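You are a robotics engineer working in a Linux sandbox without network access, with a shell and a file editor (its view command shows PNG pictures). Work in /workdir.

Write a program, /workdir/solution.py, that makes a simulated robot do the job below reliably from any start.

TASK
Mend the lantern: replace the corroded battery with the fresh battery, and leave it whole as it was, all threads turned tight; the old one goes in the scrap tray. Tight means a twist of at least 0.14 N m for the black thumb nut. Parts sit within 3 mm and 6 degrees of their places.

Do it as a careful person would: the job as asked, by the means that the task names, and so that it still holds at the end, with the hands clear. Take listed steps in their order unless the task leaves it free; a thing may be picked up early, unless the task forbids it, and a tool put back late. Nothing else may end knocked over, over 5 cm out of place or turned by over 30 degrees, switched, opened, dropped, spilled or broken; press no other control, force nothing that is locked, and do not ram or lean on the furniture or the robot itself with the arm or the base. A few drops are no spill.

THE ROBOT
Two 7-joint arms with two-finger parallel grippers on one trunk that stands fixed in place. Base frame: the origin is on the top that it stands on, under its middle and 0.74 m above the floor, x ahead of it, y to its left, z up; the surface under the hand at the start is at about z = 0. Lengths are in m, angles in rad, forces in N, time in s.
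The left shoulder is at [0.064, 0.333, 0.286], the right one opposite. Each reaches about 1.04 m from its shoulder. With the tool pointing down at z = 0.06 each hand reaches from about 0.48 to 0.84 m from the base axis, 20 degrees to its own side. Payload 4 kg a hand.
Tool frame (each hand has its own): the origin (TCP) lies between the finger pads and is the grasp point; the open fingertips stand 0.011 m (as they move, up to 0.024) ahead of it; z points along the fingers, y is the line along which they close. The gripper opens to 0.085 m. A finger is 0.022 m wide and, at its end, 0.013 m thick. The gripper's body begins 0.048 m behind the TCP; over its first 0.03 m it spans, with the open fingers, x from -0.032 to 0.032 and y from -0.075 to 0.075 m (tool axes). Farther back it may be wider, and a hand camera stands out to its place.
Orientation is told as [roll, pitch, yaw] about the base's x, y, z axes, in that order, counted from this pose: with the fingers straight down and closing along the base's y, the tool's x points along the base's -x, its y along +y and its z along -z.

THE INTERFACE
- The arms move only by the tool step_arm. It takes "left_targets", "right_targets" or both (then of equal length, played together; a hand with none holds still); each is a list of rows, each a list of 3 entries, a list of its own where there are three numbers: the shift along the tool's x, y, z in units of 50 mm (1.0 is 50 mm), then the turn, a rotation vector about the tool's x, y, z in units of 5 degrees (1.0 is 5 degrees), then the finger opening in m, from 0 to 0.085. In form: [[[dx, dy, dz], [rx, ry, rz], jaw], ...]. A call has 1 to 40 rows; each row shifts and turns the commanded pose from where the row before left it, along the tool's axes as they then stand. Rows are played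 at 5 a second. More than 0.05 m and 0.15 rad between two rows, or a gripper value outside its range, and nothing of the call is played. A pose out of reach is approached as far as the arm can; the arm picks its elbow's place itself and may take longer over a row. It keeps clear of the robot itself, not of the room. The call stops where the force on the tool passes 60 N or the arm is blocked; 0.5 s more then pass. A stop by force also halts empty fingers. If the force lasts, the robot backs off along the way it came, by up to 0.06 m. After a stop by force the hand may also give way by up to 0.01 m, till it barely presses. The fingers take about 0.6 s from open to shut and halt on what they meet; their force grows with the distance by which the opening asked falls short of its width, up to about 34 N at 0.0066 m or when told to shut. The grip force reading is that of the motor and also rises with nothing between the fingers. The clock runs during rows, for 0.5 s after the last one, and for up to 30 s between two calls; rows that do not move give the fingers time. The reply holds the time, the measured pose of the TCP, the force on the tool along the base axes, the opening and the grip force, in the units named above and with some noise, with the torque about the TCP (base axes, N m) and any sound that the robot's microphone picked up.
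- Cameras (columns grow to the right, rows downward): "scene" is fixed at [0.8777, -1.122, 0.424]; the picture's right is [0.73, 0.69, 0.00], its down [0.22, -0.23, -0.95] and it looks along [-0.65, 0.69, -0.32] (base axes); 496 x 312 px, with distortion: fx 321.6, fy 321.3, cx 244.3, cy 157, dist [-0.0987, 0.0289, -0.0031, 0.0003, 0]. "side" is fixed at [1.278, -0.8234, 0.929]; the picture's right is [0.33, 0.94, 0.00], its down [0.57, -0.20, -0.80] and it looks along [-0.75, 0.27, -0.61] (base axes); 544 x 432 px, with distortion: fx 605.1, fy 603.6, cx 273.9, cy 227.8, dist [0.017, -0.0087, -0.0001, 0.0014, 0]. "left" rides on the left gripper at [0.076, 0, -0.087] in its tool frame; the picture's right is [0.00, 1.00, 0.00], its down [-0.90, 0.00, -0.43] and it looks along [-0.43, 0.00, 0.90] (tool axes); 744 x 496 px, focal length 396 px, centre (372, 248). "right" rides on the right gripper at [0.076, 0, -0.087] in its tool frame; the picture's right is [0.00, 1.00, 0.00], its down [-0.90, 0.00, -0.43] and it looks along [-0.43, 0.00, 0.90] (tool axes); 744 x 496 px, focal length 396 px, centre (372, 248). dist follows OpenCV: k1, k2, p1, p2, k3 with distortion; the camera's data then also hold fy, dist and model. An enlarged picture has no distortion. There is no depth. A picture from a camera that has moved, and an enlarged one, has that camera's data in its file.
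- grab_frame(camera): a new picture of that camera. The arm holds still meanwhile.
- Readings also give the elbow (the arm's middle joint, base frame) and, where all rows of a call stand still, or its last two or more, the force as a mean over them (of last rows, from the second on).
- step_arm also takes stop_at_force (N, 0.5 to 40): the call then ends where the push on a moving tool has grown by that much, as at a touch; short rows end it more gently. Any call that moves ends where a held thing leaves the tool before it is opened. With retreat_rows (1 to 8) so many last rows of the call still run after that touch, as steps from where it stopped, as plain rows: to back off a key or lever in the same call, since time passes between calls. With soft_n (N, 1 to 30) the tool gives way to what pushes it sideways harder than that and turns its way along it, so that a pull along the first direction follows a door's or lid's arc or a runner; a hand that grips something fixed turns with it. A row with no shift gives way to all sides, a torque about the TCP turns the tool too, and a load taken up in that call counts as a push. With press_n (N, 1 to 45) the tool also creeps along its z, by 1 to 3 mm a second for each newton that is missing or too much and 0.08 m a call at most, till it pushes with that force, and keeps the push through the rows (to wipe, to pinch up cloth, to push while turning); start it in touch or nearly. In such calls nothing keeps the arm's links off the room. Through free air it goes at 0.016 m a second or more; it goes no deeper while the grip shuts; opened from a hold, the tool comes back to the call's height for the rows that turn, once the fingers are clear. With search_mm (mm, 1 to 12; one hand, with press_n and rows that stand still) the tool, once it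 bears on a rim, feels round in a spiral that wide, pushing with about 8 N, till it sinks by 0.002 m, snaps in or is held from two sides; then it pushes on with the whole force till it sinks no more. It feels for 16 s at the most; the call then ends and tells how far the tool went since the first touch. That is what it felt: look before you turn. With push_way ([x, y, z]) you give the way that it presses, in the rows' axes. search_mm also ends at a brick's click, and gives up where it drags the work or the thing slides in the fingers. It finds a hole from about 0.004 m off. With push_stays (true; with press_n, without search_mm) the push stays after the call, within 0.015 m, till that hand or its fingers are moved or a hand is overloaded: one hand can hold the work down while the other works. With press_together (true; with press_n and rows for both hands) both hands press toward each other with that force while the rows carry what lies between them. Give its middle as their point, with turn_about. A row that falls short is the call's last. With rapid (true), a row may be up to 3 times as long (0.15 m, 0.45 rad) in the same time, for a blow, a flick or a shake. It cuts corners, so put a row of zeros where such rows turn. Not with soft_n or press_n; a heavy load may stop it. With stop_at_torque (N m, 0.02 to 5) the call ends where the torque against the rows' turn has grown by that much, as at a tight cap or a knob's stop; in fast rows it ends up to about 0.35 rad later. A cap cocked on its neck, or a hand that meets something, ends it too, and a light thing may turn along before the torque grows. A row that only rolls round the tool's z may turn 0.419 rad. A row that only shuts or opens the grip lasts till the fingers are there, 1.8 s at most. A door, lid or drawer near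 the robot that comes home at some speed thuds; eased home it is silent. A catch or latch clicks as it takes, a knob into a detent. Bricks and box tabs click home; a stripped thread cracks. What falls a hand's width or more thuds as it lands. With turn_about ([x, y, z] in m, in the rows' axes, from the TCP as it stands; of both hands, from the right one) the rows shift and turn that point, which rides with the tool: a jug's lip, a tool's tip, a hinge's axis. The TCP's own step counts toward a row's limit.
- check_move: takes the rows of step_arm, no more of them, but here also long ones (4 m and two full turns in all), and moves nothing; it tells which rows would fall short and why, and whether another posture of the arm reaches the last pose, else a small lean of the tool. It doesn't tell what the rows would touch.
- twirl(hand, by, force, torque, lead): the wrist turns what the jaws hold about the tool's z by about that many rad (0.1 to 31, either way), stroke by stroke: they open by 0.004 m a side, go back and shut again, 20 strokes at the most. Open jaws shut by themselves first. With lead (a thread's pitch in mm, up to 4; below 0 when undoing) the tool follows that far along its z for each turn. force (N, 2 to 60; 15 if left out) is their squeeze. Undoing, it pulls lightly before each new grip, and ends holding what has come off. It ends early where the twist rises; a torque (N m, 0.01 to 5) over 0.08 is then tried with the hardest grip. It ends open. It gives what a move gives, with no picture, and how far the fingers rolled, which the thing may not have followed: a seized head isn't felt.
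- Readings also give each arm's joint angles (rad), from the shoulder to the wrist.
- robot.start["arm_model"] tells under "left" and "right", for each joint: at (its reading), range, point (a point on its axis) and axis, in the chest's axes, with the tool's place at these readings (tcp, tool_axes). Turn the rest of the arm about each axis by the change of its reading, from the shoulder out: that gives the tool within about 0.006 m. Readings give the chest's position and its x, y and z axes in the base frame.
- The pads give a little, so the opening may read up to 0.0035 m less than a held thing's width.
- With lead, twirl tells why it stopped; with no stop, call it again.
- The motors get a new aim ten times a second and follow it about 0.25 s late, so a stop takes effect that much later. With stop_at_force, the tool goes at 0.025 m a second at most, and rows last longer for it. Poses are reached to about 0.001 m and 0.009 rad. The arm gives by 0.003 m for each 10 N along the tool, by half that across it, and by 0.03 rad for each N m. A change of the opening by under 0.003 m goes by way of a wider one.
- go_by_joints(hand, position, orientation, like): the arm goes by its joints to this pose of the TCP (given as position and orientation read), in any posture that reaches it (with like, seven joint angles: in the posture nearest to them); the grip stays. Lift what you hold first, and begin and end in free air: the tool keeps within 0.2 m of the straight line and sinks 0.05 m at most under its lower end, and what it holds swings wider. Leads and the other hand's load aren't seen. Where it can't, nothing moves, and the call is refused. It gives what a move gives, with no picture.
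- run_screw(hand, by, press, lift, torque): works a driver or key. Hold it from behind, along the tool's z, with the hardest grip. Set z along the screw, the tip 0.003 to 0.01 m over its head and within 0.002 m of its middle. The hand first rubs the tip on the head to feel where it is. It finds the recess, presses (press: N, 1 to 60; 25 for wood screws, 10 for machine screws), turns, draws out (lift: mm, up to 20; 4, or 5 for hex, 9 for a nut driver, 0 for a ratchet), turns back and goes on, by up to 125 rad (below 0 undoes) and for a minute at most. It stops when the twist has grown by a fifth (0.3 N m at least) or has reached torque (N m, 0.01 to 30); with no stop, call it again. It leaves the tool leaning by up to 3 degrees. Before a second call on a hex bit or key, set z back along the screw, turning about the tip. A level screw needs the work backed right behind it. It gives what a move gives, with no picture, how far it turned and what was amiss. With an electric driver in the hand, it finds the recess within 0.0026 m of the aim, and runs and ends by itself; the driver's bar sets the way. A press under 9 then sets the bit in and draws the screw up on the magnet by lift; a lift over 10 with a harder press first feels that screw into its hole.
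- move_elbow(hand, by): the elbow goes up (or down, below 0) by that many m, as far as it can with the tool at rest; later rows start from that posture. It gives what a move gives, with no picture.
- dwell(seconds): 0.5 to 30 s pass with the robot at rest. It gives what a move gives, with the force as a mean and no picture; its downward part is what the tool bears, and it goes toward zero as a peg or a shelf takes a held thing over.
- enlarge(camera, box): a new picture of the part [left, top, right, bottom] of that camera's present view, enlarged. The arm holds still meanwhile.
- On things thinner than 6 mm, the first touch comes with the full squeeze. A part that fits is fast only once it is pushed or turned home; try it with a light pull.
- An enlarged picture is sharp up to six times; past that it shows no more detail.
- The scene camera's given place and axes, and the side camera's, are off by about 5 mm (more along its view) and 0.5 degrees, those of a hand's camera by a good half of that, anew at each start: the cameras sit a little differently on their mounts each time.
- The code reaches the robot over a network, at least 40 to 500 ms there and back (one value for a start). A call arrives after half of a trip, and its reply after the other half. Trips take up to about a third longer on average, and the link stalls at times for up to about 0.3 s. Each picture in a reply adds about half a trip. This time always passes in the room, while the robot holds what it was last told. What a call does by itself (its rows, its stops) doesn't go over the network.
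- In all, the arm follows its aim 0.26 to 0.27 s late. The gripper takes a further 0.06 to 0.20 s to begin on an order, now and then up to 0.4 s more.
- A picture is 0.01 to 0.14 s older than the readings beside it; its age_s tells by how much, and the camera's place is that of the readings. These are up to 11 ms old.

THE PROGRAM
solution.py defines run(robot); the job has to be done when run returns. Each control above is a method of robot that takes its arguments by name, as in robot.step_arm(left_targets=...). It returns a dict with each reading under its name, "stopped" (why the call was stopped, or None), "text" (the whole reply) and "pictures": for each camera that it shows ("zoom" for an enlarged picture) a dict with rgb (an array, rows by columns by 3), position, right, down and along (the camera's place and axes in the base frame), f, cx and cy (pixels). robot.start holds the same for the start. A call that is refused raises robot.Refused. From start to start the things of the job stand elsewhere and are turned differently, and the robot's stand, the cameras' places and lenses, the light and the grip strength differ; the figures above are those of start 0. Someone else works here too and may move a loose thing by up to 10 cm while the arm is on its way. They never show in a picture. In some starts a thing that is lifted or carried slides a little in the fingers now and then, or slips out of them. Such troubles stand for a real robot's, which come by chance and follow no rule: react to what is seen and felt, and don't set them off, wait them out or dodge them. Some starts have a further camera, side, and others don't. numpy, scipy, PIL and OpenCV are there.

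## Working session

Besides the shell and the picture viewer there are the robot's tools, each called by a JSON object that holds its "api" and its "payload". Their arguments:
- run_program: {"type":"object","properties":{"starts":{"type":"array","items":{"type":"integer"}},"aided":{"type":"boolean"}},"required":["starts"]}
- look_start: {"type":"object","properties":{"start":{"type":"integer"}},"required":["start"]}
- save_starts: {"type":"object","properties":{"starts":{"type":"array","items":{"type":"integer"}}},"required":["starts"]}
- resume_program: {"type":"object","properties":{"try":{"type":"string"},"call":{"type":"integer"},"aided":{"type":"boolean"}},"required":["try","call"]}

Start 0 reads:
time: 0.0
left_position: [0.3717, -0.0584, 0.3503]
left_orientation: [-0.002, 0.0, 0.0]
left_contact_force: [0.6, 0.6, 0.1]
left_wrist_torque: [0.01, 0.0, -0.01]
left_grip_width: 0.0851
left_finger_force: 0.0
left_joint angles: [0.894, 0.45, 0.003, 1.134, -0.002, 1.555, 2.251]
left_elbow: [0.1788, 0.1899, 0.6641]
right_position: [0.4164, -0.5969, 0.3583]
right_orientation: [0.0, 0.0, 0.0]
right_contact_force: [-0.6, 0.1, 0.5]
right_wrist_torque: [-0.02, 0.01, -0.02]
right_grip_width: 0.0853
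right_finger_force: 0.0
right_joint angles: [-0.305, 0.332, 0.504, 1.323, -0.157, 1.525, -2.349]
right_elbow: [0.1917, -0.3785, 0.6825]
chest position: [0.0, 0.0002, 0.2858]
chest axes: [[1.0, -0.0002, 0.0], [0.0002, 1.0, 0.0], [0.0, 0.0, 1.0]]
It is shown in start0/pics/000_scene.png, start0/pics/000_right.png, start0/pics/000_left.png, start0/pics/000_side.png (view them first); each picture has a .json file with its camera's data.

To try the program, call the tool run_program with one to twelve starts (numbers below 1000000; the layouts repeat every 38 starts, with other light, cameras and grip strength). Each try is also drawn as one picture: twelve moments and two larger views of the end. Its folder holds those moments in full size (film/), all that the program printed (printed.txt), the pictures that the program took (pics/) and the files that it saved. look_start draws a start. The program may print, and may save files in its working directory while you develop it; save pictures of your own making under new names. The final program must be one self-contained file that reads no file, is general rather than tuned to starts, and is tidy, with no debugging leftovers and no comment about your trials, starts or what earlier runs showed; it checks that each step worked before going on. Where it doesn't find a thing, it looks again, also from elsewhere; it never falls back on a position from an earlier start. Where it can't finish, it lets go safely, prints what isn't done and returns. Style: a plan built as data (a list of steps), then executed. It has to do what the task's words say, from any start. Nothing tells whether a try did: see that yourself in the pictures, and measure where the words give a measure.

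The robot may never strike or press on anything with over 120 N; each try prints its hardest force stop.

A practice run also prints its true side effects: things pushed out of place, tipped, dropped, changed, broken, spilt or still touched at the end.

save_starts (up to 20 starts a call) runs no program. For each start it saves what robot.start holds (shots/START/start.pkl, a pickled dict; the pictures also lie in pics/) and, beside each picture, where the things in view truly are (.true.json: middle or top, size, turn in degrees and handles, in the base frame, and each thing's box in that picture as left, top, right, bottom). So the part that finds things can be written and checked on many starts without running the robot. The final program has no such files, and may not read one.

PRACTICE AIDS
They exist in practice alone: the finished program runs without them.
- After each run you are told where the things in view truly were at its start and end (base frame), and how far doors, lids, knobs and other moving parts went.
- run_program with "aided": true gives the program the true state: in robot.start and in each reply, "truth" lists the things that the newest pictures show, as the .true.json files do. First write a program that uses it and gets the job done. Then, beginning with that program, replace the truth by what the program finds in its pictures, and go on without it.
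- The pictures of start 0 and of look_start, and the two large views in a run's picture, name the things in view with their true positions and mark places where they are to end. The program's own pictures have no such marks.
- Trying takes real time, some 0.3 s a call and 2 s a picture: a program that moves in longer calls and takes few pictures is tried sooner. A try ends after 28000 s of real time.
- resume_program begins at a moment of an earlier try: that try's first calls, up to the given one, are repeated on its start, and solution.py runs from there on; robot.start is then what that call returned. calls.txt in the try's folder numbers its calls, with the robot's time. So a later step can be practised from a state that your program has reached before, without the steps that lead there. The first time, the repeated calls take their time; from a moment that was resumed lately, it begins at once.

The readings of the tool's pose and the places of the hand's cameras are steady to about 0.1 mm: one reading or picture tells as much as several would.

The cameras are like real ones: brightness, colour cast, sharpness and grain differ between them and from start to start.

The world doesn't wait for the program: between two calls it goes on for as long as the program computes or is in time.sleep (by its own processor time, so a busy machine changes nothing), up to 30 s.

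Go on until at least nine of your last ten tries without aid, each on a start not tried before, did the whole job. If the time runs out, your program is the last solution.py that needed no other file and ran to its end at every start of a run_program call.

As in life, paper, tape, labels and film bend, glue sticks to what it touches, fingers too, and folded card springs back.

```bash
cd /workdir; ls -laR . | head -50; cat start0/pics/*.json; nproc; free -g; python3 -c "import cv2, scipy, numpy; print(cv2.__version__, scipy.__version__, numpy.__version__)"; pip list 2>/dev/null
```

```text
.:
total 16
drwxr-xr-x  4 agent agent 4096 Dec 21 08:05 .
drwxr-xr-x 22 root  root  4096 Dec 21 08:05 ..
drwxr-xr-x  2 agent agent 4096 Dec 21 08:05 pics
drwxr-xr-x  3 agent agent 4096 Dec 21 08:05 start0

./pics:
total 8
drwxr-xr-x 2 agent agent 4096 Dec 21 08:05 .
drwxr-xr-x 4 agent agent 4096 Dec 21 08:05 ..

./start0:
total 12
drwxr-xr-x 3 agent agent 4096 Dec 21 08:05 .
drwxr-xr-x 4 agent agent 4096 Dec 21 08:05 ..
drwxr-xr-x 2 agent agent 4096 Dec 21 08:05 pics

./start0/pics:
total 1428
drwxr-xr-x 2 agent agent   4096 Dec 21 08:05 .
drwxr-xr-x 3 agent agent   4096 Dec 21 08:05 ..
-rw-r--r-- 1 agent agent    198 Jan  1  1970 000_left.json
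-rw-r--r-- 1 agent agent 483736 Jan  1  1970 000_left.png
-rw-r--r-- 1 agent agent    193 Jan  1  1970 000_right.json
-rw-r--r-- 1 agent agent 415288 Jan  1  1970 000_right.png
-rw-r--r-- 1 agent agent    274 Jan  1  1970 000_scene.json
-rw-r--r-- 1 agent agent 209050 Jan  1  1970 000_scene.png
-rw-r--r-- 1 agent agent    274 Jan  1  1970 000_side.json
-rw-r--r-- 1 agent agent 318998 Jan  1  1970 000_side.png
{"position": [0.2968, -0.0574, 0.4372], "right": [-0.0004, 1.0, -0.0006], "down": [0.9022, 0.0006, 0.4313], "along": [0.4313, -0.0004, -0.9022], "f": 395.9, "cx": 372.0, "cy": 248.0, "age_s": 0.112}{"position": [0.3397, -0.5977, 0.4452], "right": [-0.0002, 1.0, 0.0004], "down": [0.9025, 0.0, 0.4308], "along": [0.4308, 0.0004, -0.9025], "f": 395.9, "cx": 372.0, "cy": 248.0, "age_s": 0.086}{"position": [0.8777, -1.122, 0.424], "right": [0.7254, 0.6883, 0.0], "down": [0.2196, -0.2314, -0.9477], "along": [-0.6524, 0.6875, -0.319], "f": 321.6, "cx": 244.3, "cy": 157.0, "fy": 321.3, "dist": [-0.0987, 0.0289, -0.0031, 0.0003, 0], "model": "radial", "age_s": 0.089}{"position": [1.278, -0.8234, 0.929], "right": [0.3335, 0.9427, 0.0], "down": [0.5717, -0.2022, -0.7952], "along": [-0.7496, 0.2652, -0.6064], "f": 605.1, "cx": 273.9, "cy": 227.8, "fy": 603.6, "dist": [0.017, -0.0087, -0.0001, 0.0014, 0], "model": "radial", "age_s": 0.102}2
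               total        used        free      shared  buff/cache   available
Mem:               3           0           3           0           0           3
Swap:              0           0           0
4.12.0 1.16.1 2.3.5
```

View /workdir/start0/pics/000_scene.png

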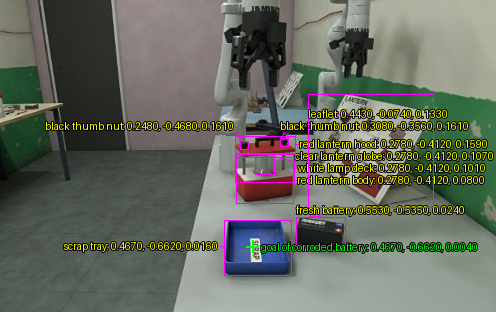

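View /workdir/start0/pics/000_right.png

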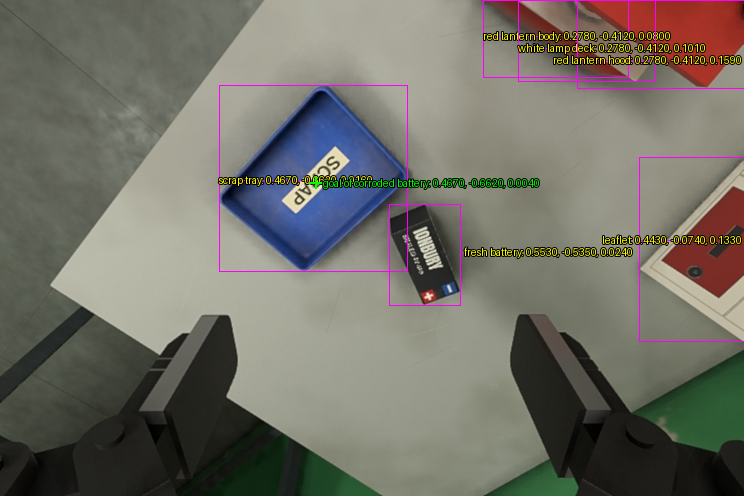

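View /workdir/start0/pics/000_left.png

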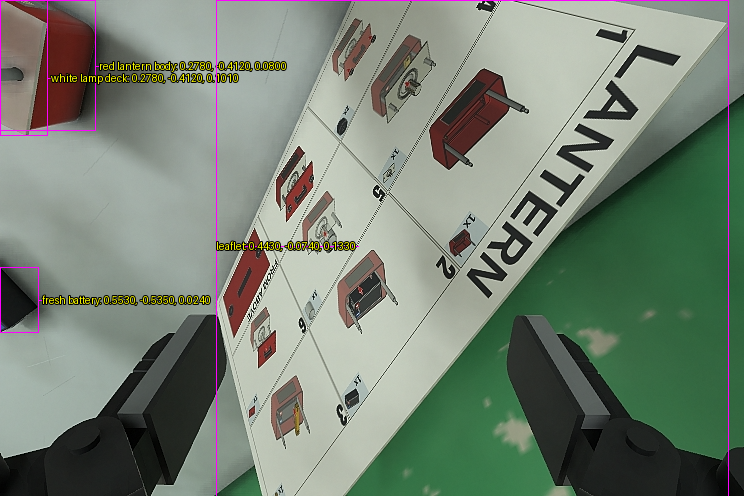

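View /workdir/start0/pics/000_side.png

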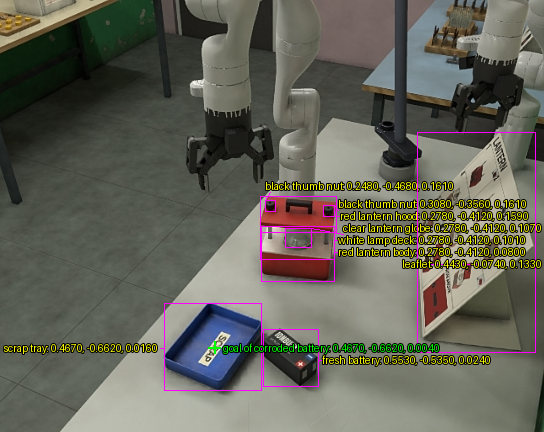

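{"api": "save_starts", "payload": {"starts": [0,1,2,3,4,5,6,7,8,9,10,11,12,13,14,15,16,17,18,19]}}

```text
shots/0: start.pkl, pics/000_scene.true.json, pics/000_right.true.json, pics/000_left.true.json, pics/000_side.true.json
shots/1: start.pkl, pics/000_scene.true.json, pics/000_right.true.json, pics/000_left.true.json, pics/000_side.true.json
shots/2: start.pkl, pics/000_scene.true.json, pics/000_right.true.json, pics/000_left.true.json, pics/000_side.true.json
shots/3: start.pkl, pics/000_scene.true.json, pics/000_right.true.json, pics/000_left.true.json, pics/000_side.true.json
shots/4: start.pkl, pics/000_scene.true.json, pics/000_right.true.json, pics/000_left.true.json, pics/000_side.true.json
shots/5: start.pkl, pics/000_scene.true.json, pics/000_right.true.json, pics/000_left.true.json, pics/000_side.true.json
shots/6: start.pkl, pics/000_scene.true.json, pics/000_right.true.json, pics/000_left.true.json, pics/000_side.true.json
shots/7: start.pkl, pics/000_scene.true.json, pics/000_right.true.json, pics/000_left.true.json, pics/000_side.true.json
shots/8: start.pkl, pics/000_scene.true.json, pics/000_right.true.json, pics/000_left.true.json, pics/000_side.true.json
shots/9: start.pkl, pics/000_scene.true.json, pics/000_right.true.json, pics/000_left.true.json, pics/000_side.true.json
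shots/10: start.pkl, pics/000_scene.true.json, pics/000_right.true.json, pics/000_left.true.json, pics/000_side.true.json
shots/11: start.pkl, pics/000_scene.true.json, pics/000_right.true.json, pics/000_left.true.json, pics/000_side.true.json
shots/12: start.pkl, pics/000_scene.true.json, pics/000_right.true.json, pics/000_left.true.json, pics/000_side.true.json
shots/13: start.pkl, pics/000_scene.true.json, pics/000_right.true.json, pics/000_left.true.json, pics/000_side.true.json
shots/14: start.pkl, pics/000_scene.true.json, pics/000_right.true.json, pics/000_left.true.json, pics/000_side.true.json
shots/15: start.pkl, pics/000_scene.true.json, pics/000_right.true.json, pics/000_left.true.json, pics/000_side.true.json
shots/16: start.pkl, pics/000_scene.true.json, pics/000_right.true.json, pics/000_left.true.json, pics/000_side.true.json
shots/17: start.pkl, pics/000_scene.true.json, pics/000_right.true.json, pics/000_left.true.json, pics/000_side.true.json
shots/18: start.pkl, pics/000_scene.true.json, pics/000_right.true.json, pics/000_left.true.json, pics/000_side.true.json
shots/19: start.pkl, pics/000_scene.true.json, pics/000_right.true.json, pics/000_left.true.json, pics/000_side.true.json
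```

{"api": "save_starts", "payload": {"starts": [20,21,22,23,24,25,26,27,28,29,30,31,32,33,34,35,36,37]}}

```text
shots/20: start.pkl, pics/000_scene.true.json, pics/000_right.true.json, pics/000_left.true.json, pics/000_side.true.json
shots/21: start.pkl, pics/000_scene.true.json, pics/000_right.true.json, pics/000_left.true.json, pics/000_side.true.json
shots/22: start.pkl, pics/000_scene.true.json, pics/000_right.true.json, pics/000_left.true.json, pics/000_side.true.json
shots/23: start.pkl, pics/000_scene.true.json, pics/000_right.true.json, pics/000_left.true.json, pics/000_side.true.json
shots/24: start.pkl, pics/000_scene.true.json, pics/000_right.true.json, pics/000_left.true.json, pics/000_side.true.json
shots/25: start.pkl, pics/000_scene.true.json, pics/000_right.true.json, pics/000_left.true.json, pics/000_side.true.json
shots/26: start.pkl, pics/000_scene.true.json, pics/000_right.true.json, pics/000_left.true.json, pics/000_side.true.json
shots/27: start.pkl, pics/000_scene.true.json, pics/000_right.true.json, pics/000_left.true.json, pics/000_side.true.json
shots/28: start.pkl, pics/000_scene.true.json, pics/000_right.true.json, pics/000_left.true.json, pics/000_side.true.json
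shots/29: start.pkl, pics/000_scene.true.json, pics/000_right.true.json, pics/000_left.true.json, pics/000_side.true.json
shots/30: start.pkl, pics/000_scene.true.json, pics/000_right.true.json, pics/000_left.true.json, pics/000_side.true.json
shots/31: start.pkl, pics/000_scene.true.json, pics/000_right.true.json, pics/000_left.true.json, pics/000_side.true.json
shots/32: start.pkl, pics/000_scene.true.json, pics/000_right.true.json, pics/000_left.true.json, pics/000_side.true.json
shots/33: start.pkl, pics/000_scene.true.json, pics/000_right.true.json, pics/000_left.true.json, pics/000_side.true.json
shots/34: start.pkl, pics/000_scene.true.json, pics/000_right.true.json, pics/000_left.true.json, pics/000_side.true.json
shots/35: start.pkl, pics/000_scene.true.json, pics/000_right.true.json, pics/000_left.true.json, pics/000_side.true.json
shots/36: start.pkl, pics/000_scene.true.json, pics/000_right.true.json, pics/000_left.true.json, pics/000_side.true.json
shots/37: start.pkl, pics/000_scene.true.json, pics/000_right.true.json, pics/000_left.true.json, pics/000_side.true.json
```

```bash
cd /workdir; ls -la shots/0 shots/0/pics; cat shots/0/pics/000_side.true.json; echo; python3 -c "
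import pickle
s=pickle.load(open('shots/0/start.pkl','rb'))
for k,v in s.items():
    if k=='pictures':
        for c,p in v.items(): print(c,{a:(b if a!='rgb' else b.shape) for a,b in p.items()})
    else: print(k,repr(v))
"
```

```text
shots/0:
total 3324
drwxr-xr-x  3 agent agent    4096 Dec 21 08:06 .
drwxr-xr-x 40 agent agent    4096 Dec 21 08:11 ..
drwxr-xr-x  2 agent agent    4096 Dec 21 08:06 pics
-rw-r--r--  1 agent agent 3388730 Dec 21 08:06 start.pkl

shots/0/pics:
total 1452
drwxr-xr-x 2 agent agent   4096 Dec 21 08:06 .
drwxr-xr-x 3 agent agent   4096 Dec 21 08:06 ..
-rw-r--r-- 1 agent agent    198 Jan  1  1970 000_left.json
-rw-r--r-- 1 agent agent 493299 Jan  1  1970 000_left.png
-rw-r--r-- 1 agent agent   1532 Jan  1  1970 000_left.true.json
-rw-r--r-- 1 agent agent    193 Jan  1  1970 000_right.json
-rw-r--r-- 1 agent agent 428066 Jan  1  1970 000_right.png
-rw-r--r-- 1 agent agent   1595 Jan  1  1970 000_right.true.json
-rw-r--r-- 1 agent agent    274 Jan  1  1970 000_scene.json
-rw-r--r-- 1 agent agent 201447 Jan  1  1970 000_scene.png
-rw-r--r-- 1 agent agent   1691 Jan  1  1970 000_scene.true.json
-rw-r--r-- 1 agent agent    274 Jan  1  1970 000_side.json
-rw-r--r-- 1 agent agent 314092 Jan  1  1970 000_side.png
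-rw-r--r-- 1 agent agent   1692 Jan  1  1970 000_side.true.json
{"time_s": 0.0, "things": [{"name": "red lantern body", "centre": [0.278, -0.412, 0.08], "size": [0.156, 0.1, 0.159], "yaw": -118.0, "tilt": 0, "foot_top_z": [0.0, 0.159], "box": [261, 226, 334, 281]}, {"name": "fresh battery", "centre": [0.553, -0.535, 0.024], "size": [0.105, 0.047, 0.047], "yaw": 24.0, "tilt": 0, "foot_top_z": [0.0, 0.047], "box": [263, 329, 318, 386]}, {"name": "white lamp deck", "centre": [0.278, -0.412, 0.101], "size": [0.156, 0.1, 0.066], "yaw": -118.0, "tilt": 0, "foot_top_z": [0.068, 0.134], "box": [260, 226, 334, 259]}, {"name": "clear lantern globe", "centre": [0.278, -0.412, 0.107], "size": [0.058, 0.058, 0.07], "yaw": -118.0, "tilt": 0, "foot_top_z": [0.072, 0.142], "box": [285, 228, 311, 247]}, {"name": "red lantern hood", "centre": [0.278, -0.412, 0.159], "size": [0.156, 0.1, 0.044], "yaw": -118.0, "tilt": 0, "foot_top_z": [0.137, 0.181], "box": [260, 196, 336, 232]}, {"name": "black thumb nut", "centre": [0.308, -0.356, 0.161], "size": [0.022, 0.022, 0.018], "yaw": -118.0, "tilt": 0, "foot_top_z": [0.152, 0.17], "box": [323, 205, 334, 216]}, {"name": "black thumb nut", "centre": [0.248, -0.468, 0.161], "size": [0.022, 0.022, 0.018], "yaw": -118.0, "tilt": 0, "foot_top_z": [0.152, 0.17], "box": [265, 200, 275, 211]}, {"name": "scrap", "top": [0.467, -0.662, 0.004], "size": [0.164, 0.124], "yaw": -46.0}, {"name": "leaflet", "centre": [0.443, -0.074, 0.133], "size": [0.42, 0.193, 0.265], "yaw": -29.0, "tilt": 0, "foot_top_z": [0.0, 0.265], "box": [417, 132, 535, 352]}, {"name": "scrap tray", "centre": [0.467, -0.662, 0.016], "size": [0.17, 0.13, 0.032], "yaw": -46.0, "tilt": 0, "foot_top_z": [0.0, 0.032], "box": [164, 303, 261, 390]}]}
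stopped None
text 'time: 0.0\nleft_position: [0.3717, -0.0584, 0.3503]\nleft_orientation: [-0.002, 0.0, 0.0]\nleft_contact_force: [0.6, 0.6, 0.1]\nleft_wrist_torque: [0.01, 0.0, -0.01]\nleft_grip_width: 0.0851\nleft_finger_force: 0.0\nleft_joint angles: [0.894, 0.45, 0.003, 1.134, -0.002, 1.555, 2.251]\nleft_elbow: [0.1788, 0.1899, 0.6641]\nright_position: [0.4164, -0.5969, 0.3583]\nright_orientation: [0.0, 0.0, 0.0]\nright_contact_force: [-0.6, 0.1, 0.5]\nright_wrist_torque: [-0.02, 0.01, -0.02]\nright_grip_width: 0.0853\nright_finger_force: 0.0\nright_joint angles: [-0.305, 0.332, 0.504, 1.323, -0.157, 1.525, -2.349]\nright_elbow: [0.1917, -0.3785, 0.6825]\nchest position: [0.0, 0.0002, 0.2858]\nchest axes: [[1.0, -0.0002, 0.0], [0.0002, 1.0, 0.0], [0.0, 0.0, 1.0]]'
time 0.0
left_position [0.3717, -0.0584, 0.3503]
left_orientation [-0.002, 0.0, 0.0]
left_contact_force [0.6, 0.6, 0.1]
left_wrist_torque [0.01, 0.0, -0.01]
left_grip_width 0.0851
left_finger_force 0.0
left_joint angles [0.894, 0.45, 0.003, 1.134, -0.002, 1.555, 2.251]
left_elbow [0.1788, 0.1899, 0.6641]
right_position [0.4164, -0.5969, 0.3583]
right_orientation [0.0, 0.0, 0.0]
right_contact_force [-0.6, 0.1, 0.5]
right_wrist_torque [-0.02, 0.01, -0.02]
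right_grip_width 0.0853
right_finger_force 0.0
right_joint angles [-0.305, 0.332, 0.504, 1.323, -0.157, 1.525, -2.349]
right_elbow [0.1917, -0.3785, 0.6825]
chest position [0.0, 0.0002, 0.2858]
chest axes [[1.0, -0.0002, 0.0], [0.0002, 1.0, 0.0], [0.0, 0.0, 1.0]]
scene {'position': array([ 0.8777, -1.122 ,  0.424 ]), 'right': array([0.7254, 0.6883, 0.    ]), 'down': array([ 0.2196, -0.2314, -0.9477]), 'along': array([-0.6524,  0.6875, -0.319 ]), 'f': 321.6, 'cx': 244.3, 'cy': 157.0, 'fy': 321.3, 'dist': array([-0.0987,  0.0289, -0.0031,  0.0003,  0.    ]), 'model': 'radial', 'age_s': 0.089, 'rgb': (312, 496, 3)}
right {'position': array([ 0.3397, -0.5977,  0.4452]), 'right': array([-2.e-04,  1.e+00,  4.e-04]), 'down': array([0.9025, 0.    , 0.4308]), 'along': array([ 4.308e-01,  4.000e-04, -9.025e-01]), 'f': 395.9, 'cx': 372.0, 'cy': 248.0, 'age_s': 0.086, 'rgb': (496, 744, 3)}
left {'position': array([ 0.2968, -0.0574,  0.4372]), 'right': array([-4.e-04,  1.e+00, -6.e-04]), 'down': array([9.022e-01, 6.000e-04, 4.313e-01]), 'along': array([ 4.313e-01, -4.000e-04, -9.022e-01]), 'f': 395.9, 'cx': 372.0, 'cy': 248.0, 'age_s': 0.112, 'rgb': (496, 744, 3)}
side {'position': array([ 1.278 , -0.8234,  0.929 ]), 'right': array([0.3335, 0.9427, 0.    ]), 'down': array([ 0.5717, -0.2022, -0.7952]), 'along': array([-0.7496,  0.2652, -0.6064]), 'f': 605.1, 'cx': 273.9, 'cy': 227.8, 'fy': 603.6, 'dist': array([ 0.017 , -0.0087, -0.0001,  0.0014,  0.    ]), 'model': 'radial', 'age_s': 0.102, 'rgb': (432, 544, 3)}
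arm_model {'left': {'at': [0.89378, 0.45082, 0.00349, 1.13499, -0.00192, 1.55439, 2.25095], 'range': [[-3.05433, 3.05433], [-2.19911, 2.19911], [-3.05433, 3.05433], [0.03491, 2.53073], [-3.05433, 3.05433], [-2.04204, 2.04204], [-3.05433, 3.05433]], 'point': [[0.06, 0.33, -0.1283], [0.0642, 0.3334, 0.0], [0.1266, 0.2659, 0.1894], [0.1791, 0.1905, 0.3788], [0.3052, 0.0244, 0.3756], [0.3717, -0.058, 0.374], [0.3716, -0.0584, 0.2066]], 'axis': [[0.0, 0.0, -1.0], [0.7794, 0.6265, 0.0], [0.273, -0.3396, 0.9001], [0.7774, 0.629, 0.0015], [0.629, -0.7773, -0.0149], [0.7774, 0.629, -0.0004], [0.0006, -0.0014, -1.0]], 'slides': [False, False, False, False, False, False, False], 'tcp': [0.3717, -0.0586, 0.0645], 'tool_axes': [[-1.0, -0.0001, -0.0006], [-0.0001, 1.0, -0.0014], [0.0006, -0.0014, -1.0]]}, 'right': {'at': [-0.30561, 0.33109, 0.5037, 1.32366, -0.15778, 1.52594, -2.34852], 'range': [[-3.05433, 3.05433], [-2.19911, 2.19911], [-3.05433, 3.05433], [0.03491, 2.53073], [-3.05433, 3.05433], [-2.04204, 2.04204], [-3.05433, 3.05433]], 'point': [[0.06, -0.33, -0.1283], [0.0584, -0.3351, 0.0], [0.1217, -0.3618, 0.199], [0.1914, -0.3779, 0.3969], [0.3419, -0.5218, 0.3866], [0.4163, -0.5971, 0.3819], [0.4164, -0.597, 0.2145]], 'axis': [[0.0, 0.0, 1.0], [0.3009, 0.9537, 0.0], [-0.31, 0.0978, -0.9457], [0.6988, 0.6979, -0.1569], [-0.7009, 0.7119, 0.0446], [0.7126, 0.7016, 0.0001], [-0.0003, 0.0001, 1.0]], 'slides': [False, False, False, False, False, False, False], 'tcp': [0.4165, -0.597, 0.0724], 'tool_axes': [[-1.0, 0.0001, -0.0003], [0.0001, 1.0, -0.0001], [0.0003, -0.0001, -1.0]]}}
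```

```bash
cd /workdir; cat > ov.py <<'E'
import pickle, json, glob, numpy as np, cv2
for s in range(38):
    st=pickle.load(open(f'shots/{s}/start.pkl','rb'))
    T={}
    for f in sorted(glob.glob(f'shots/{s}/pics/*.true.json')):
        for t in json.load(open(f))['things']:
            T[(t['name'],tuple(t.get('centre',t.get('top'))))]=t
    print('==',s,list(st['pictures']),'L',st['left_position'],st['left_orientation'],'R',st['right_position'],st['right_orientation'],st['chest position'],st['chest axes'][0])
    for k,t in sorted(T.items()):
        print('   ',k[0],k[1],t['size'],t['yaw'],t.get('foot_top_z'))
E
python3 ov.py > ov.txt; head -130 ov.txt; grep == ov.txt
```

```text
== 0 ['scene', 'right', 'left', 'side'] L [0.3717, -0.0584, 0.3503] [-0.002, 0.0, 0.0] R [0.4164, -0.5969, 0.3583] [0.0, 0.0, 0.0] [0.0, 0.0002, 0.2858] [1.0, -0.0002, 0.0]
    black thumb nut (0.248, -0.468, 0.161) [0.022, 0.022, 0.018] -118.0 [0.152, 0.17]
    black thumb nut (0.308, -0.356, 0.161) [0.022, 0.022, 0.018] -118.0 [0.152, 0.17]
    clear lantern globe (0.278, -0.412, 0.107) [0.058, 0.058, 0.07] -118.0 [0.072, 0.142]
    fresh battery (0.553, -0.535, 0.024) [0.105, 0.047, 0.047] 24.0 [0.0, 0.047]
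    leaflet (0.443, -0.074, 0.133) [0.42, 0.193, 0.265] -29.0 [0.0, 0.265]
    red lantern body (0.278, -0.412, 0.08) [0.156, 0.1, 0.159] -118.0 [0.0, 0.159]
    red lantern hood (0.278, -0.412, 0.159) [0.156, 0.1, 0.044] -118.0 [0.137, 0.181]
    scrap (0.467, -0.662, 0.004) [0.164, 0.124] -46.0 None
    scrap tray (0.467, -0.662, 0.016) [0.17, 0.13, 0.032] -46.0 [0.0, 0.032]
    white lamp deck (0.278, -0.412, 0.101) [0.156, 0.1, 0.066] -118.0 [0.068, 0.134]
== 1 ['scene', 'right', 'left', 'side'] L [0.3691, -0.0738, 0.3246] [0.0, 0.0, 0.0] R [0.3913, -0.4355, 0.3277] [0.0, -0.002, 0.0] [-0.0002, 0.0001, 0.2859] [1.0, -0.0002, 0.0]
    black thumb nut (0.209, -0.384, 0.161) [0.022, 0.022, 0.018] -59.0 [0.152, 0.17]
    black thumb nut (0.275, -0.493, 0.161) [0.022, 0.022, 0.018] -59.0 [0.152, 0.17]
    clear lantern globe (0.242, -0.438, 0.107) [0.058, 0.058, 0.07] -59.0 [0.072, 0.142]
    fresh battery (0.417, -0.39, 0.024) [0.105, 0.047, 0.047] 75.0 [0.0, 0.047]
    leaflet (0.459, -0.054, 0.133) [0.42, 0.193, 0.265] -56.0 [0.0, 0.265]
    red lantern body (0.242, -0.438, 0.08) [0.156, 0.1, 0.159] -59.0 [0.0, 0.159]
    red lantern hood (0.242, -0.438, 0.159) [0.156, 0.1, 0.044] -59.0 [0.137, 0.181]
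    scrap (0.55, -0.607, 0.004) [0.164, 0.124] -37.0 None
    scrap tray (0.55, -0.607, 0.016) [0.17, 0.13, 0.032] -37.0 [0.0, 0.032]
    white lamp deck (0.242, -0.438, 0.101) [0.156, 0.1, 0.066] -59.0 [0.068, 0.134]
== 2 ['scene', 'right', 'left', 'side'] L [0.5432, -0.0163, 0.3338] [0.0, 0.0, 0.0] R [0.3792, -0.4993, 0.3723] [0.0, 0.0, 0.0] [0.0, -0.0, 0.2861] [1.0, -0.0002, 0.0]
    black thumb nut (0.351, -0.234, 0.161) [0.022, 0.022, 0.018] -84.0 [0.152, 0.17]
    black thumb nut (0.365, -0.361, 0.161) [0.022, 0.022, 0.018] -84.0 [0.152, 0.17]
    clear lantern globe (0.358, -0.297, 0.107) [0.058, 0.058, 0.07] -84.0 [0.072, 0.142]
    fresh battery (0.195, -0.412, 0.024) [0.105, 0.047, 0.047] -47.0 [0.0, 0.047]
    leaflet (0.511, -0.096, 0.133) [0.42, 0.193, 0.265] -51.0 [0.0, 0.265]
    red lantern body (0.358, -0.297, 0.08) [0.156, 0.1, 0.159] -84.0 [0.0, 0.159]
    red lantern hood (0.358, -0.297, 0.159) [0.156, 0.1, 0.044] -84.0 [0.137, 0.181]
    scrap (0.504, -0.579, 0.004) [0.164, 0.124] -72.0 None
    scrap tray (0.504, -0.579, 0.016) [0.17, 0.13, 0.032] -72.0 [0.0, 0.032]
    white lamp deck (0.358, -0.297, 0.101) [0.156, 0.1, 0.066] -84.0 [0.068, 0.134]
== 3 ['scene', 'right', 'left', 'side'] L [0.3175, 0.4411, 0.425] [0.0, 0.0, 0.0] R [0.3763, 0.0043, 0.3349] [0.0, 0.0, 0.0] [-0.0001, 0.0002, 0.2857] [1.0, 0.0004, 0.0]
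    black thumb nut (0.331, 0.315, 0.161) [0.022, 0.022, 0.018] -137.0 [0.152, 0.17]
    black thumb nut (0.424, 0.403, 0.161) [0.022, 0.022, 0.018] -137.0 [0.152, 0.17]
    clear lantern globe (0.377, 0.359, 0.107) [0.058, 0.058, 0.07] -137.0 [0.072, 0.142]
    fresh battery (0.094, 0.076, 0.024) [0.105, 0.047, 0.047] -149.0 [0.0, 0.047]
    leaflet (0.513, 0.181, 0.133) [0.42, 0.193, 0.265] -152.0 [0.0, 0.265]
    red lantern body (0.377, 0.359, 0.08) [0.156, 0.1, 0.159] -137.0 [0.0, 0.159]
    red lantern hood (0.377, 0.359, 0.159) [0.156, 0.1, 0.044] -137.0 [0.137, 0.181]
    scrap (0.26, 0.466, 0.004) [0.164, 0.124] -119.0 None
    scrap tray (0.26, 0.466, 0.016) [0.17, 0.13, 0.032] -119.0 [0.0, 0.032]
    white lamp deck (0.377, 0.359, 0.101) [0.156, 0.1, 0.066] -137.0 [0.068, 0.134]
== 4 ['scene', 'right', 'left', 'side'] L [0.5434, -0.0021, 0.351] [0.0, 0.0, 0.0] R [0.3534, -0.4956, 0.3988] [0.0, -0.002, 0.0] [0.0002, 0.0, 0.2857] [1.0, -0.0002, 0.0]
    black thumb nut (0.247, -0.308, 0.161) [0.022, 0.022, 0.018] -76.0 [0.152, 0.17]
    black thumb nut (0.279, -0.432, 0.161) [0.022, 0.022, 0.018] -76.0 [0.152, 0.17]
    clear lantern globe (0.263, -0.37, 0.107) [0.058, 0.058, 0.07] -76.0 [0.072, 0.142]
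    fresh battery (0.56, -0.455, 0.024) [0.105, 0.047, 0.047] -49.0 [0.0, 0.047]
    leaflet (0.529, -0.125, 0.133) [0.42, 0.193, 0.265] -40.0 [0.0, 0.265]
    red lantern body (0.263, -0.37, 0.08) [0.156, 0.1, 0.159] -76.0 [0.0, 0.159]
    red lantern hood (0.263, -0.37, 0.159) [0.156, 0.1, 0.044] -76.0 [0.137, 0.181]
    scrap (0.423, -0.538, 0.004) [0.164, 0.124] -69.0 None
    scrap tray (0.423, -0.538, 0.016) [0.17, 0.13, 0.032] -69.0 [0.0, 0.032]
    white lamp deck (0.263, -0.37, 0.101) [0.156, 0.1, 0.066] -76.0 [0.068, 0.134]
== 5 ['scene', 'right', 'left', 'side'] L [0.5407, -0.0566, 0.303] [0.0, 0.0, 0.0] R [0.4432, -0.4664, 0.3891] [0.0, -0.002, 0.0] [-0.0, 0.0002, 0.2856] [1.0, 0.0, 0.0]
    black thumb nut (0.235, -0.478, 0.161) [0.022, 0.022, 0.018] -115.0 [0.152, 0.17]
    black thumb nut (0.288, -0.362, 0.161) [0.022, 0.022, 0.018] -115.0 [0.152, 0.17]
    clear lantern globe (0.261, -0.42, 0.107) [0.058, 0.058, 0.07] -115.0 [0.072, 0.142]
    fresh battery (0.48, -0.411, 0.024) [0.105, 0.047, 0.047] 67.0 [0.0, 0.047]
    leaflet (0.328, -0.13, 0.133) [0.42, 0.193, 0.265] -58.0 [0.0, 0.265]
    red lantern body (0.261, -0.42, 0.08) [0.156, 0.1, 0.159] -115.0 [0.0, 0.159]
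    red lantern hood (0.261, -0.42, 0.159) [0.156, 0.1, 0.044] -115.0 [0.137, 0.181]
    scrap (0.382, -0.595, 0.004) [0.164, 0.124] -77.0 None
    scrap tray (0.382, -0.595, 0.016) [0.17, 0.13, 0.032] -77.0 [0.0, 0.032]
    white lamp deck (0.261, -0.42, 0.101) [0.156, 0.1, 0.066] -115.0 [0.068, 0.134]
== 6 ['scene', 'right', 'left', 'side'] L [0.3688, -0.0741, 0.3646] [0.0, 0.0, 0.0] R [0.4451, -0.5618, 0.3362] [-0.002, -0.002, 0.0] [-0.0001, 0.0003, 0.2859] [1.0, -0.0002, 0.0]
    black thumb nut (0.199, -0.309, 0.161) [0.022, 0.022, 0.018] -92.0 [0.152, 0.17]
    black thumb nut (0.204, -0.181, 0.161) [0.022, 0.022, 0.018] -92.0 [0.152, 0.17]
    clear lantern globe (0.202, -0.245, 0.107) [0.058, 0.058, 0.07] -92.0 [0.072, 0.142]
    fresh battery (0.503, -0.393, 0.024) [0.105, 0.047, 0.047] -87.0 [0.0, 0.047]
    leaflet (0.373, -0.014, 0.133) [0.42, 0.193, 0.265] -51.0 [0.0, 0.265]
    red lantern body (0.202, -0.245, 0.08) [0.156, 0.1, 0.159] -92.0 [0.0, 0.159]
    red lantern hood (0.202, -0.245, 0.159) [0.156, 0.1, 0.044] -92.0 [0.137, 0.181]
    scrap (0.422, -0.572, 0.004) [0.164, 0.124] -68.0 None
    scrap tray (0.422, -0.572, 0.016) [0.17, 0.13, 0.032] -68.0 [0.0, 0.032]
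    white lamp deck (0.202, -0.245, 0.101) [0.156, 0.1, 0.066] -92.0 [0.068, 0.134]
== 7 ['scene', 'right', 'left', 'side'] L [0.4572, -0.0476, 0.3849] [0.0, 0.0, 0.0] R [0.3522, -0.5359, 0.3507] [0.0, 0.0, 0.0] [0.0001, -0.0001, 0.2859] [1.0, 0.0, 0.0]
    black thumb nut (0.256, -0.334, 0.161) [0.022, 0.022, 0.018] -96.0 [0.152, 0.17]
    black thumb nut (0.27, -0.206, 0.161) [0.022, 0.022, 0.018] -96.0 [0.152, 0.17]
    clear lantern globe (0.263, -0.27, 0.107) [0.058, 0.058, 0.07] -96.0 [0.072, 0.142]
    fresh battery (0.197, -0.471, 0.024) [0.105, 0.047, 0.047] 32.0 [0.0, 0.047]
    leaflet (0.516, -0.15, 0.133) [0.42, 0.193, 0.265] -41.0 [0.0, 0.265]
    red lantern body (0.263, -0.27, 0.08) [0.156, 0.1, 0.159] -96.0 [0.0, 0.159]
    red lantern hood (0.263, -0.27, 0.159) [0.156, 0.1, 0.044] -96.0 [0.137, 0.181]
    scrap (0.408, -0.574, 0.004) [0.164, 0.124] -16.0 None
    scrap tray (0.408, -0.574, 0.016) [0.17, 0.13, 0.032] -16.0 [0.0, 0.032]
    white lamp deck (0.263, -0.27, 0.101) [0.156, 0.1, 0.066] -96.0 [0.068, 0.134]
== 8 ['scene', 'right', 'left', 'side'] L [0.4587, -0.0292, 0.3864] [0.0, 0.0, 0.0] R [0.4029, -0.5113, 0.3422] [0.0, 0.0, 0.0] [0.0, -0.0, 0.2858] [1.0, -0.0002, 0.0]
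    black thumb nut (0.273, -0.297, 0.161) [0.022, 0.022, 0.018] -81.0 [0.152, 0.17]
    black thumb nut (0.293, -0.424, 0.161) [0.022, 0.022, 0.018] -81.0 [0.152, 0.17]
    clear lantern globe (0.283, -0.36, 0.107) [0.058, 0.058, 0.07] -81.0 [0.072, 0.142]
    fresh battery (0.167, -0.161, 0.024) [0.105, 0.047, 0.047] -171.0 [0.0, 0.047]
    leaflet (0.49, -0.122, 0.133) [0.42, 0.193, 0.265] -36.0 [0.0, 0.265]
    red lantern body (0.283, -0.36, 0.08) [0.156, 0.1, 0.159] -81.0 [0.0, 0.159]
    red lantern hood (0.283, -0.36, 0.159) [0.156, 0.1, 0.044] -81.0 [0.137, 0.181]
    scrap (0.364, -0.592, 0.004) [0.164, 0.124] -63.0 None
    scrap tray (0.364, -0.592, 0.016) [0.17, 0.13, 0.032] -63.0 [0.0, 0.032]
    white lamp deck (0.283, -0.36, 0.101) [0.156, 0.1, 0.066] -81.0 [0.068, 0.134]
== 9 ['scene', 'right', 'left', 'side'] L [0.4536, -0.0742, 0.402] [0.0, 0.0, 0.0] R [0.3143, -0.4433, 0.4103] [0.0, 0.0, 0.0] [0.0002, -0.0, 0.2859] [1.0, -0.0002, 0.0]
    black thumb nut (0.204, -0.41, 0.161) [0.022, 0.022, 0.018] -126.0 [0.152, 0.17]
    black thumb nut (0.28, -0.307, 0.161) [0.022, 0.022, 0.018] -126.0 [0.152, 0.17]
    clear lantern globe (0.242, -0.359, 0.107) [0.058, 0.058, 0.07] -126.0 [0.072, 0.142]
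    fresh battery (0.46, -0.419, 0.024) [0.105, 0.047, 0.047] 71.0 [0.0, 0.047]
    leaflet (0.494, -0.185, 0.133) [0.42, 0.193, 0.265] -42.0 [0.0, 0.265]
    red lantern body (0.242, -0.359, 0.08) [0.156, 0.1, 0.159] -126.0 [0.0, 0.159]
    red lantern hood (0.242, -0.359, 0.159) [0.156, 0.1, 0.044] -126.0 [0.137, 0.181]
    scrap (0.319, -0.548, 0.004) [0.164, 0.124] -27.0 None
    scrap tray (0.319, -0.548, 0.016) [0.17, 0.13, 0.032] -27.0 [0.0, 0.032]
    white lamp deck (0.242, -0.359, 0.101) [0.156, 0.1, 0.066] -126.0 [0.068, 0.134]
== 10 ['scene', 'right', 'left', 'side'] L [0.4593, -0.0219, 0.3966] [0.0, 0.0, 0.0] R [0.4195, -0.4659, 0.3785] [0.0, 0.0, 0.0] [0.0, 0.0, 0.2858] [1.0, 0.0, 0.0]
    black thumb nut (0.164, -0.241, 0.161) [0.022, 0.022, 0.018] -45.0 [0.152, 0.17]
    black thumb nut (0.254, -0.332, 0.161) [0.022, 0.022, 0.018] -45.0 [0.152, 0.17]
    clear lantern globe (0.209, -0.287, 0.107) [0.058, 0.058, 0.07] -45.0 [0.072, 0.142]
    fresh battery (0.498, -0.476, 0.024) [0.105, 0.047, 0.047] -118.0 [0.0, 0.047]
    leaflet (0.533, -0.118, 0.133) [0.42, 0.193, 0.265] -32.0 [0.0, 0.265]
    red lantern body (0.209, -0.287, 0.08) [0.156, 0.1, 0.159] -45.0 [0.0, 0.159]
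    red lantern hood (0.209, -0.287, 0.159) [0.156, 0.1, 0.044] -45.0 [0.137, 0.181]
    scrap (0.453, -0.683, 0.004) [0.164, 0.124] -70.0 None
    scrap tray (0.453, -0.683, 0.016) [0.17, 0.13, 0.032] -70.0 [0.0, 0.032]
    white lamp deck (0.209, -0.287, 0.101) [0.156, 0.1, 0.066] -45.0 [0.068, 0.134]
== 11 ['scene', 'right', 'left', 'side'] L [0.3033, 0.2228, 0.4055] [0.0, 0.0, 0.0] R [0.3691, -0.073, 0.3238] [0.0, 0.0, 0.0] [0.0, 0.0001, 0.2858] [1.0, -0.0004, 0.0]
    black thumb nut (0.112, -0.018, 0.161) [0.022, 0.022, 0.018] -179.0 [0.152, 0.17]
    black thumb nut (0.239, -0.015, 0.161) [0.022, 0.022, 0.018] -179.0 [0.152, 0.17]
    clear lantern globe (0.175, -0.017, 0.107) [0.058, 0.058, 0.07] -179.0 [0.072, 0.142]
    fresh battery (0.11, 0.167, 0.024) [0.105, 0.047, 0.047] 86.0 [0.0, 0.047]
    red lantern body (0.175, -0.017, 0.08) [0.156, 0.1, 0.159] -179.0 [0.0, 0.159]
    red lantern hood (0.175, -0.017, 0.159) [0.156, 0.1, 0.044] -179.0 [0.137, 0.181]
    scrap (0.234, 0.349, 0.004) [0.164, 0.124] 76.0 None
    scrap tray (0.234, 0.349, 0.016) [0.17, 0.13, 0.032] 76.0 [0.0, 0.032]
== 0 ['scene', 'right', 'left', 'side'] L [0.3717, -0.0584, 0.3503] [-0.002, 0.0, 0.0] R [0.4164, -0.5969, 0.3583] [0.0, 0.0, 0.0] [0.0, 0.0002, 0.2858] [1.0, -0.0002, 0.0]
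== 1 ['scene', 'right', 'left', 'side'] L [0.3691, -0.0738, 0.3246] [0.0, 0.0, 0.0] R [0.3913, -0.4355, 0.3277] [0.0, -0.002, 0.0] [-0.0002, 0.0001, 0.2859] [1.0, -0.0002, 0.0]
== 2 ['scene', 'right', 'left', 'side'] L [0.5432, -0.0163, 0.3338] [0.0, 0.0, 0.0] R [0.3792, -0.4993, 0.3723] [0.0, 0.0, 0.0] [0.0, -0.0, 0.2861] [1.0, -0.0002, 0.0]
== 3 ['scene', 'right', 'left', 'side'] L [0.3175, 0.4411, 0.425] [0.0, 0.0, 0.0] R [0.3763, 0.0043, 0.3349] [0.0, 0.0, 0.0] [-0.0001, 0.0002, 0.2857] [1.0, 0.0004, 0.0]
== 4 ['scene', 'right', 'left', 'side'] L [0.5434, -0.0021, 0.351] [0.0, 0.0, 0.0] R [0.3534, -0.4956, 0.3988] [0.0, -0.002, 0.0] [0.0002, 0.0, 0.2857] [1.0, -0.0002, 0.0]
== 5 ['scene', 'right', 'left', 'side'] L [0.5407, -0.0566, 0.303] [0.0, 0.0, 0.0] R [0.4432, -0.4664, 0.3891] [0.0, -0.002, 0.0] [-0.0, 0.0002, 0.2856] [1.0, 0.0, 0.0]
== 6 ['scene', 'right', 'left', 'side'] L [0.3688, -0.0741, 0.3646] [0.0, 0.0, 0.0] R [0.4451, -0.5618, 0.3362] [-0.002, -0.002, 0.0] [-0.0001, 0.0003, 0.2859] [1.0, -0.0002, 0.0]
== 7 ['scene', 'right', 'left', 'side'] L [0.4572, -0.0476, 0.3849] [0.0, 0.0, 0.0] R [0.3522, -0.5359, 0.3507] [0.0, 0.0, 0.0] [0.0001, -0.0001, 0.2859] [1.0, 0.0, 0.0]
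== 8 ['scene', 'right', 'left', 'side'] L [0.4587, -0.0292, 0.3864] [0.0, 0.0, 0.0] R [0.4029, -0.5113, 0.3422] [0.0, 0.0, 0.0] [0.0, -0.0, 0.2858] [1.0, -0.0002, 0.0]
== 9 ['scene', 'right', 'left', 'side'] L [0.4536, -0.0742, 0.402] [0.0, 0.0, 0.0] R [0.3143, -0.4433, 0.4103] [0.0, 0.0, 0.0] [0.0002, -0.0, 0.2859] [1.0, -0.0002, 0.0]
== 10 ['scene', 'right', 'left', 'side'] L [0.4593, -0.0219, 0.3966] [0.0, 0.0, 0.0] R [0.4195, -0.4659, 0.3785] [0.0, 0.0, 0.0] [0.0, 0.0, 0.2858] [1.0, 0.0, 0.0]
== 11 ['scene', 'right', 'left', 'side'] L [0.3033, 0.2228, 0.4055] [0.0, 0.0, 0.0] R [0.3691, -0.073, 0.3238] [0.0, 0.0, 0.0] [0.0, 0.0001, 0.2858] [1.0, -0.0004, 0.0]
== 12 ['scene', 'right', 'left', 'side'] L [0.5425, -0.0288, 0.3246] [0.0, 0.0, 0.0] R [0.4093, -0.475, 0.4076] [0.0, 0.0, 0.0] [-0.0001, -0.0001, 0.2859] [1.0, 0.0, 0.0]
== 13 ['scene', 'right', 'left', 'side'] L [0.4596, -0.0164, 0.4035] [0.0, 0.0, 0.0] R [0.3602, -0.5135, 0.331] [0.0, 0.0, 0.0] [-0.0, 0.0001, 0.2857] [1.0, -0.0002, 0.0]
== 14 ['scene', 'right', 'left', 'side'] L [0.5429, -0.0237, 0.3026] [0.0, 0.0, 0.0] R [0.4766, -0.5187, 0.3365] [0.0, -0.002, 0.0] [0.0001, 0.0, 0.2856] [1.0, 0.0, 0.0]
== 15 ['scene', 'right', 'left', 'side'] L [0.4582, -0.0395, 0.3817] [0.0, 0.0, 0.0] R [0.3724, -0.5046, 0.3831] [0.0, -0.001, 0.0] [0.0001, 0.0, 0.2857] [1.0, -0.0002, 0.0]
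== 16 ['scene', 'right', 'left', 'side'] L [0.5426, -0.0299, 0.3026] [0.0, 0.0, 0.0] R [0.3689, -0.4481, 0.3961] [0.0, 0.0, 0.0] [-0.0, 0.0, 0.2859] [1.0, -0.0002, 0.0]
== 17 ['scene', 'right', 'left', 'side'] L [0.3704, -0.0662, 0.4075] [-0.002, 0.0, 0.0] R [0.3854, -0.5011, 0.37] [0.0, 0.0, 0.0] [-0.0, -0.0001, 0.2858] [1.0, -0.0002, 0.0]
== 18 ['scene', 'right', 'left', 'side'] L [0.5396, -0.065, 0.332] [0.0, 0.0, 0.0] R [0.4032, -0.6231, 0.3289] [0.0, 0.0, 0.0] [0.0002, 0.0002, 0.2858] [1.0, -0.0002, 0.0]
== 19 ['scene', 'right', 'left', 'side'] L [0.4034, 0.4799, 0.3961] [0.0, 0.0, 0.0] R [0.3762, 0.0092, 0.339] [0.002, -0.002, 0.0] [0.0001, 0.0001, 0.2856] [1.0, -0.0004, 0.0]
== 20 ['scene', 'right', 'left', 'side'] L [0.4535, -0.0765, 0.3811] [0.0, 0.0, 0.0] R [0.4748, -0.5104, 0.34] [-0.002, -0.002, 0.0] [0.0001, 0.0, 0.2859] [1.0, 0.0, 0.0]
== 21 ['scene', 'right', 'left', 'side'] L [0.4593, -0.0208, 0.3963] [0.0, 0.0, 0.0] R [0.3441, -0.4207, 0.4287] [0.0, 0.0, 0.0] [0.0, 0.0001, 0.2858] [1.0, -0.0002, 0.0]
== 22 ['scene', 'right', 'left', 'side'] L [0.4591, -0.026, 0.4069] [0.0, 0.0, 0.0] R [0.3512, -0.5195, 0.3838] [0.0, 0.0, 0.0] [0.0001, 0.0, 0.2859] [1.0, -0.0002, 0.0]
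== 23 ['scene', 'right', 'left', 'side'] L [0.5433, 0.0109, 0.3234] [0.0, 0.0, 0.0] R [0.4193, -0.4664, 0.3305] [0.0, 0.0, 0.0] [-0.0001, 0.0002, 0.286] [1.0, 0.0, 0.0]
== 24 ['scene', 'right', 'left', 'side'] L [0.4192, 0.3464, 0.3399] [0.0, -0.002, 0.002] R [0.3654, -0.089, 0.335] [0.0, 0.0, -0.002] [-0.0001, 0.0002, 0.2859] [1.0, 0.0, 0.0]
== 25 ['scene', 'right', 'left', 'side'] L [0.3698, -0.0691, 0.3978] [0.0, 0.0, 0.0] R [0.4072, -0.4516, 0.4049] [-0.002, -0.002, 0.0] [0.0001, 0.0001, 0.2856] [1.0, 0.0, 0.0]
== 26 ['scene', 'right', 'left', 'side'] L [0.3372, 0.4261, 0.4258] [0.0, 0.0, 0.0] R [0.3725, 0.0531, 0.3027] [0.0, 0.0, 0.0] [0.0, -0.0001, 0.2859] [1.0, -0.0004, 0.0]
== 27 ['scene', 'right', 'left', 'side'] L [0.4597, -0.0057, 0.3932] [0.0, 0.0, 0.0] R [0.3522, -0.5311, 0.4087] [0.0, 0.0, 0.0] [-0.0, 0.0001, 0.286] [1.0, -0.0002, 0.0]
== 28 ['scene', 'right', 'left', 'side'] L [0.4563, -0.0566, 0.3916] [0.0, 0.0, 0.0] R [0.3796, -0.4486, 0.4028] [0.0, 0.0, 0.0] [0.0, 0.0, 0.286] [1.0, -0.0002, 0.0]
== 29 ['scene', 'right', 'left', 'side'] L [0.4562, -0.0589, 0.4148] [-0.002, 0.0, 0.0] R [0.3636, -0.5357, 0.353] [0.0, 0.0, 0.0] [-0.0002, -0.0, 0.2859] [1.0, -0.0002, 0.0]
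== 30 ['scene', 'right', 'left', 'side'] L [0.5404, -0.058, 0.3026] [0.0, 0.0, 0.0] R [0.3692, -0.5069, 0.3239] [0.0, 0.0, 0.0] [-0.0001, 0.0, 0.2859] [1.0, -0.0002, 0.0]
== 31 ['scene', 'right', 'left', 'side'] L [0.5388, -0.071, 0.328] [0.0, 0.0, 0.0] R [0.3392, -0.4245, 0.4255] [0.0, 0.0, 0.0] [0.0001, -0.0, 0.2859] [1.0, -0.0002, 0.0]
== 32 ['scene', 'right', 'left', 'side'] L [0.4581, -0.0393, 0.3781] [0.0, 0.0, -0.002] R [0.4024, -0.4553, 0.3855] [-0.002, -0.001, 0.0] [-0.0, -0.0, 0.2856] [1.0, -0.0004, 0.0]
== 33 ['scene', 'right', 'left', 'side'] L [0.4573, -0.0496, 0.3823] [-0.001, 0.0, 0.0] R [0.4077, -0.4948, 0.3676] [0.0, 0.0, 0.0] [0.0, -0.0001, 0.286] [1.0, 0.0, 0.0]
== 34 ['scene', 'right', 'left', 'side'] L [0.4139, 0.4709, 0.3419] [0.0, -0.002, 0.0] R [0.3715, 0.059, 0.342] [0.0, 0.0, 0.0] [-0.0001, -0.0, 0.2859] [1.0, -0.0004, 0.0]
== 35 ['scene', 'right', 'left', 'side'] L [0.5431, -0.0136, 0.3024] [0.0, 0.0, 0.0] R [0.4306, -0.486, 0.3759] [0.0, 0.0, 0.0] [0.0002, 0.0001, 0.2857] [1.0, -0.0002, 0.0]
== 36 ['scene', 'right', 'left', 'side'] L [0.5415, -0.0455, 0.3024] [0.0, 0.0, 0.0] R [0.4859, -0.5013, 0.3356] [0.0, -0.002, 0.0] [-0.0001, -0.0001, 0.2858] [1.0, 0.0, 0.0]
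== 37 ['scene', 'right', 'left', 'side'] L [0.4588, -0.0308, 0.411] [0.0, 0.0, 0.0] R [0.4321, -0.4551, 0.3239] [0.0, 0.0, 0.0] [0.0001, 0.0, 0.2859] [1.0, -0.0002, 0.0]
```

```bash
cd /workdir; cat > mont.py <<'E'
import pickle, numpy as np, cv2
for cam,sz,cols,n in [('scene',(496,312),4,16),('right',(496,330),4,16),('left',(496,330),4,16)]:
    for b in range(0,38,n):
        ims=[]
        for s in range(b,min(b+n,38)):
            st=pickle.load(open(f'shots/{s}/start.pkl','rb'))
            im=cv2.resize(st['pictures'][cam]['rgb'][...,::-1].copy(),sz,interpolation=cv2.INTER_AREA)
            cv2.putText(im,str(s),(5,25),0,0.9,(0,255,255),2)
            ims.append(im)
        while len(ims)%cols: ims.append(np.zeros_like(ims[0]))
        cv2.imwrite(f'pics/m_{cam}_{b}.png',np.vstack([np.hstack(ims[i:i+cols]) for i in range(0,len(ims),cols)]))
E
python3 mont.py; ls pics
```

```text
m_left_0.png
m_left_16.png
m_left_32.png
m_right_0.png
m_right_16.png
m_right_32.png
m_scene_0.png
m_scene_16.png
m_scene_32.png
```

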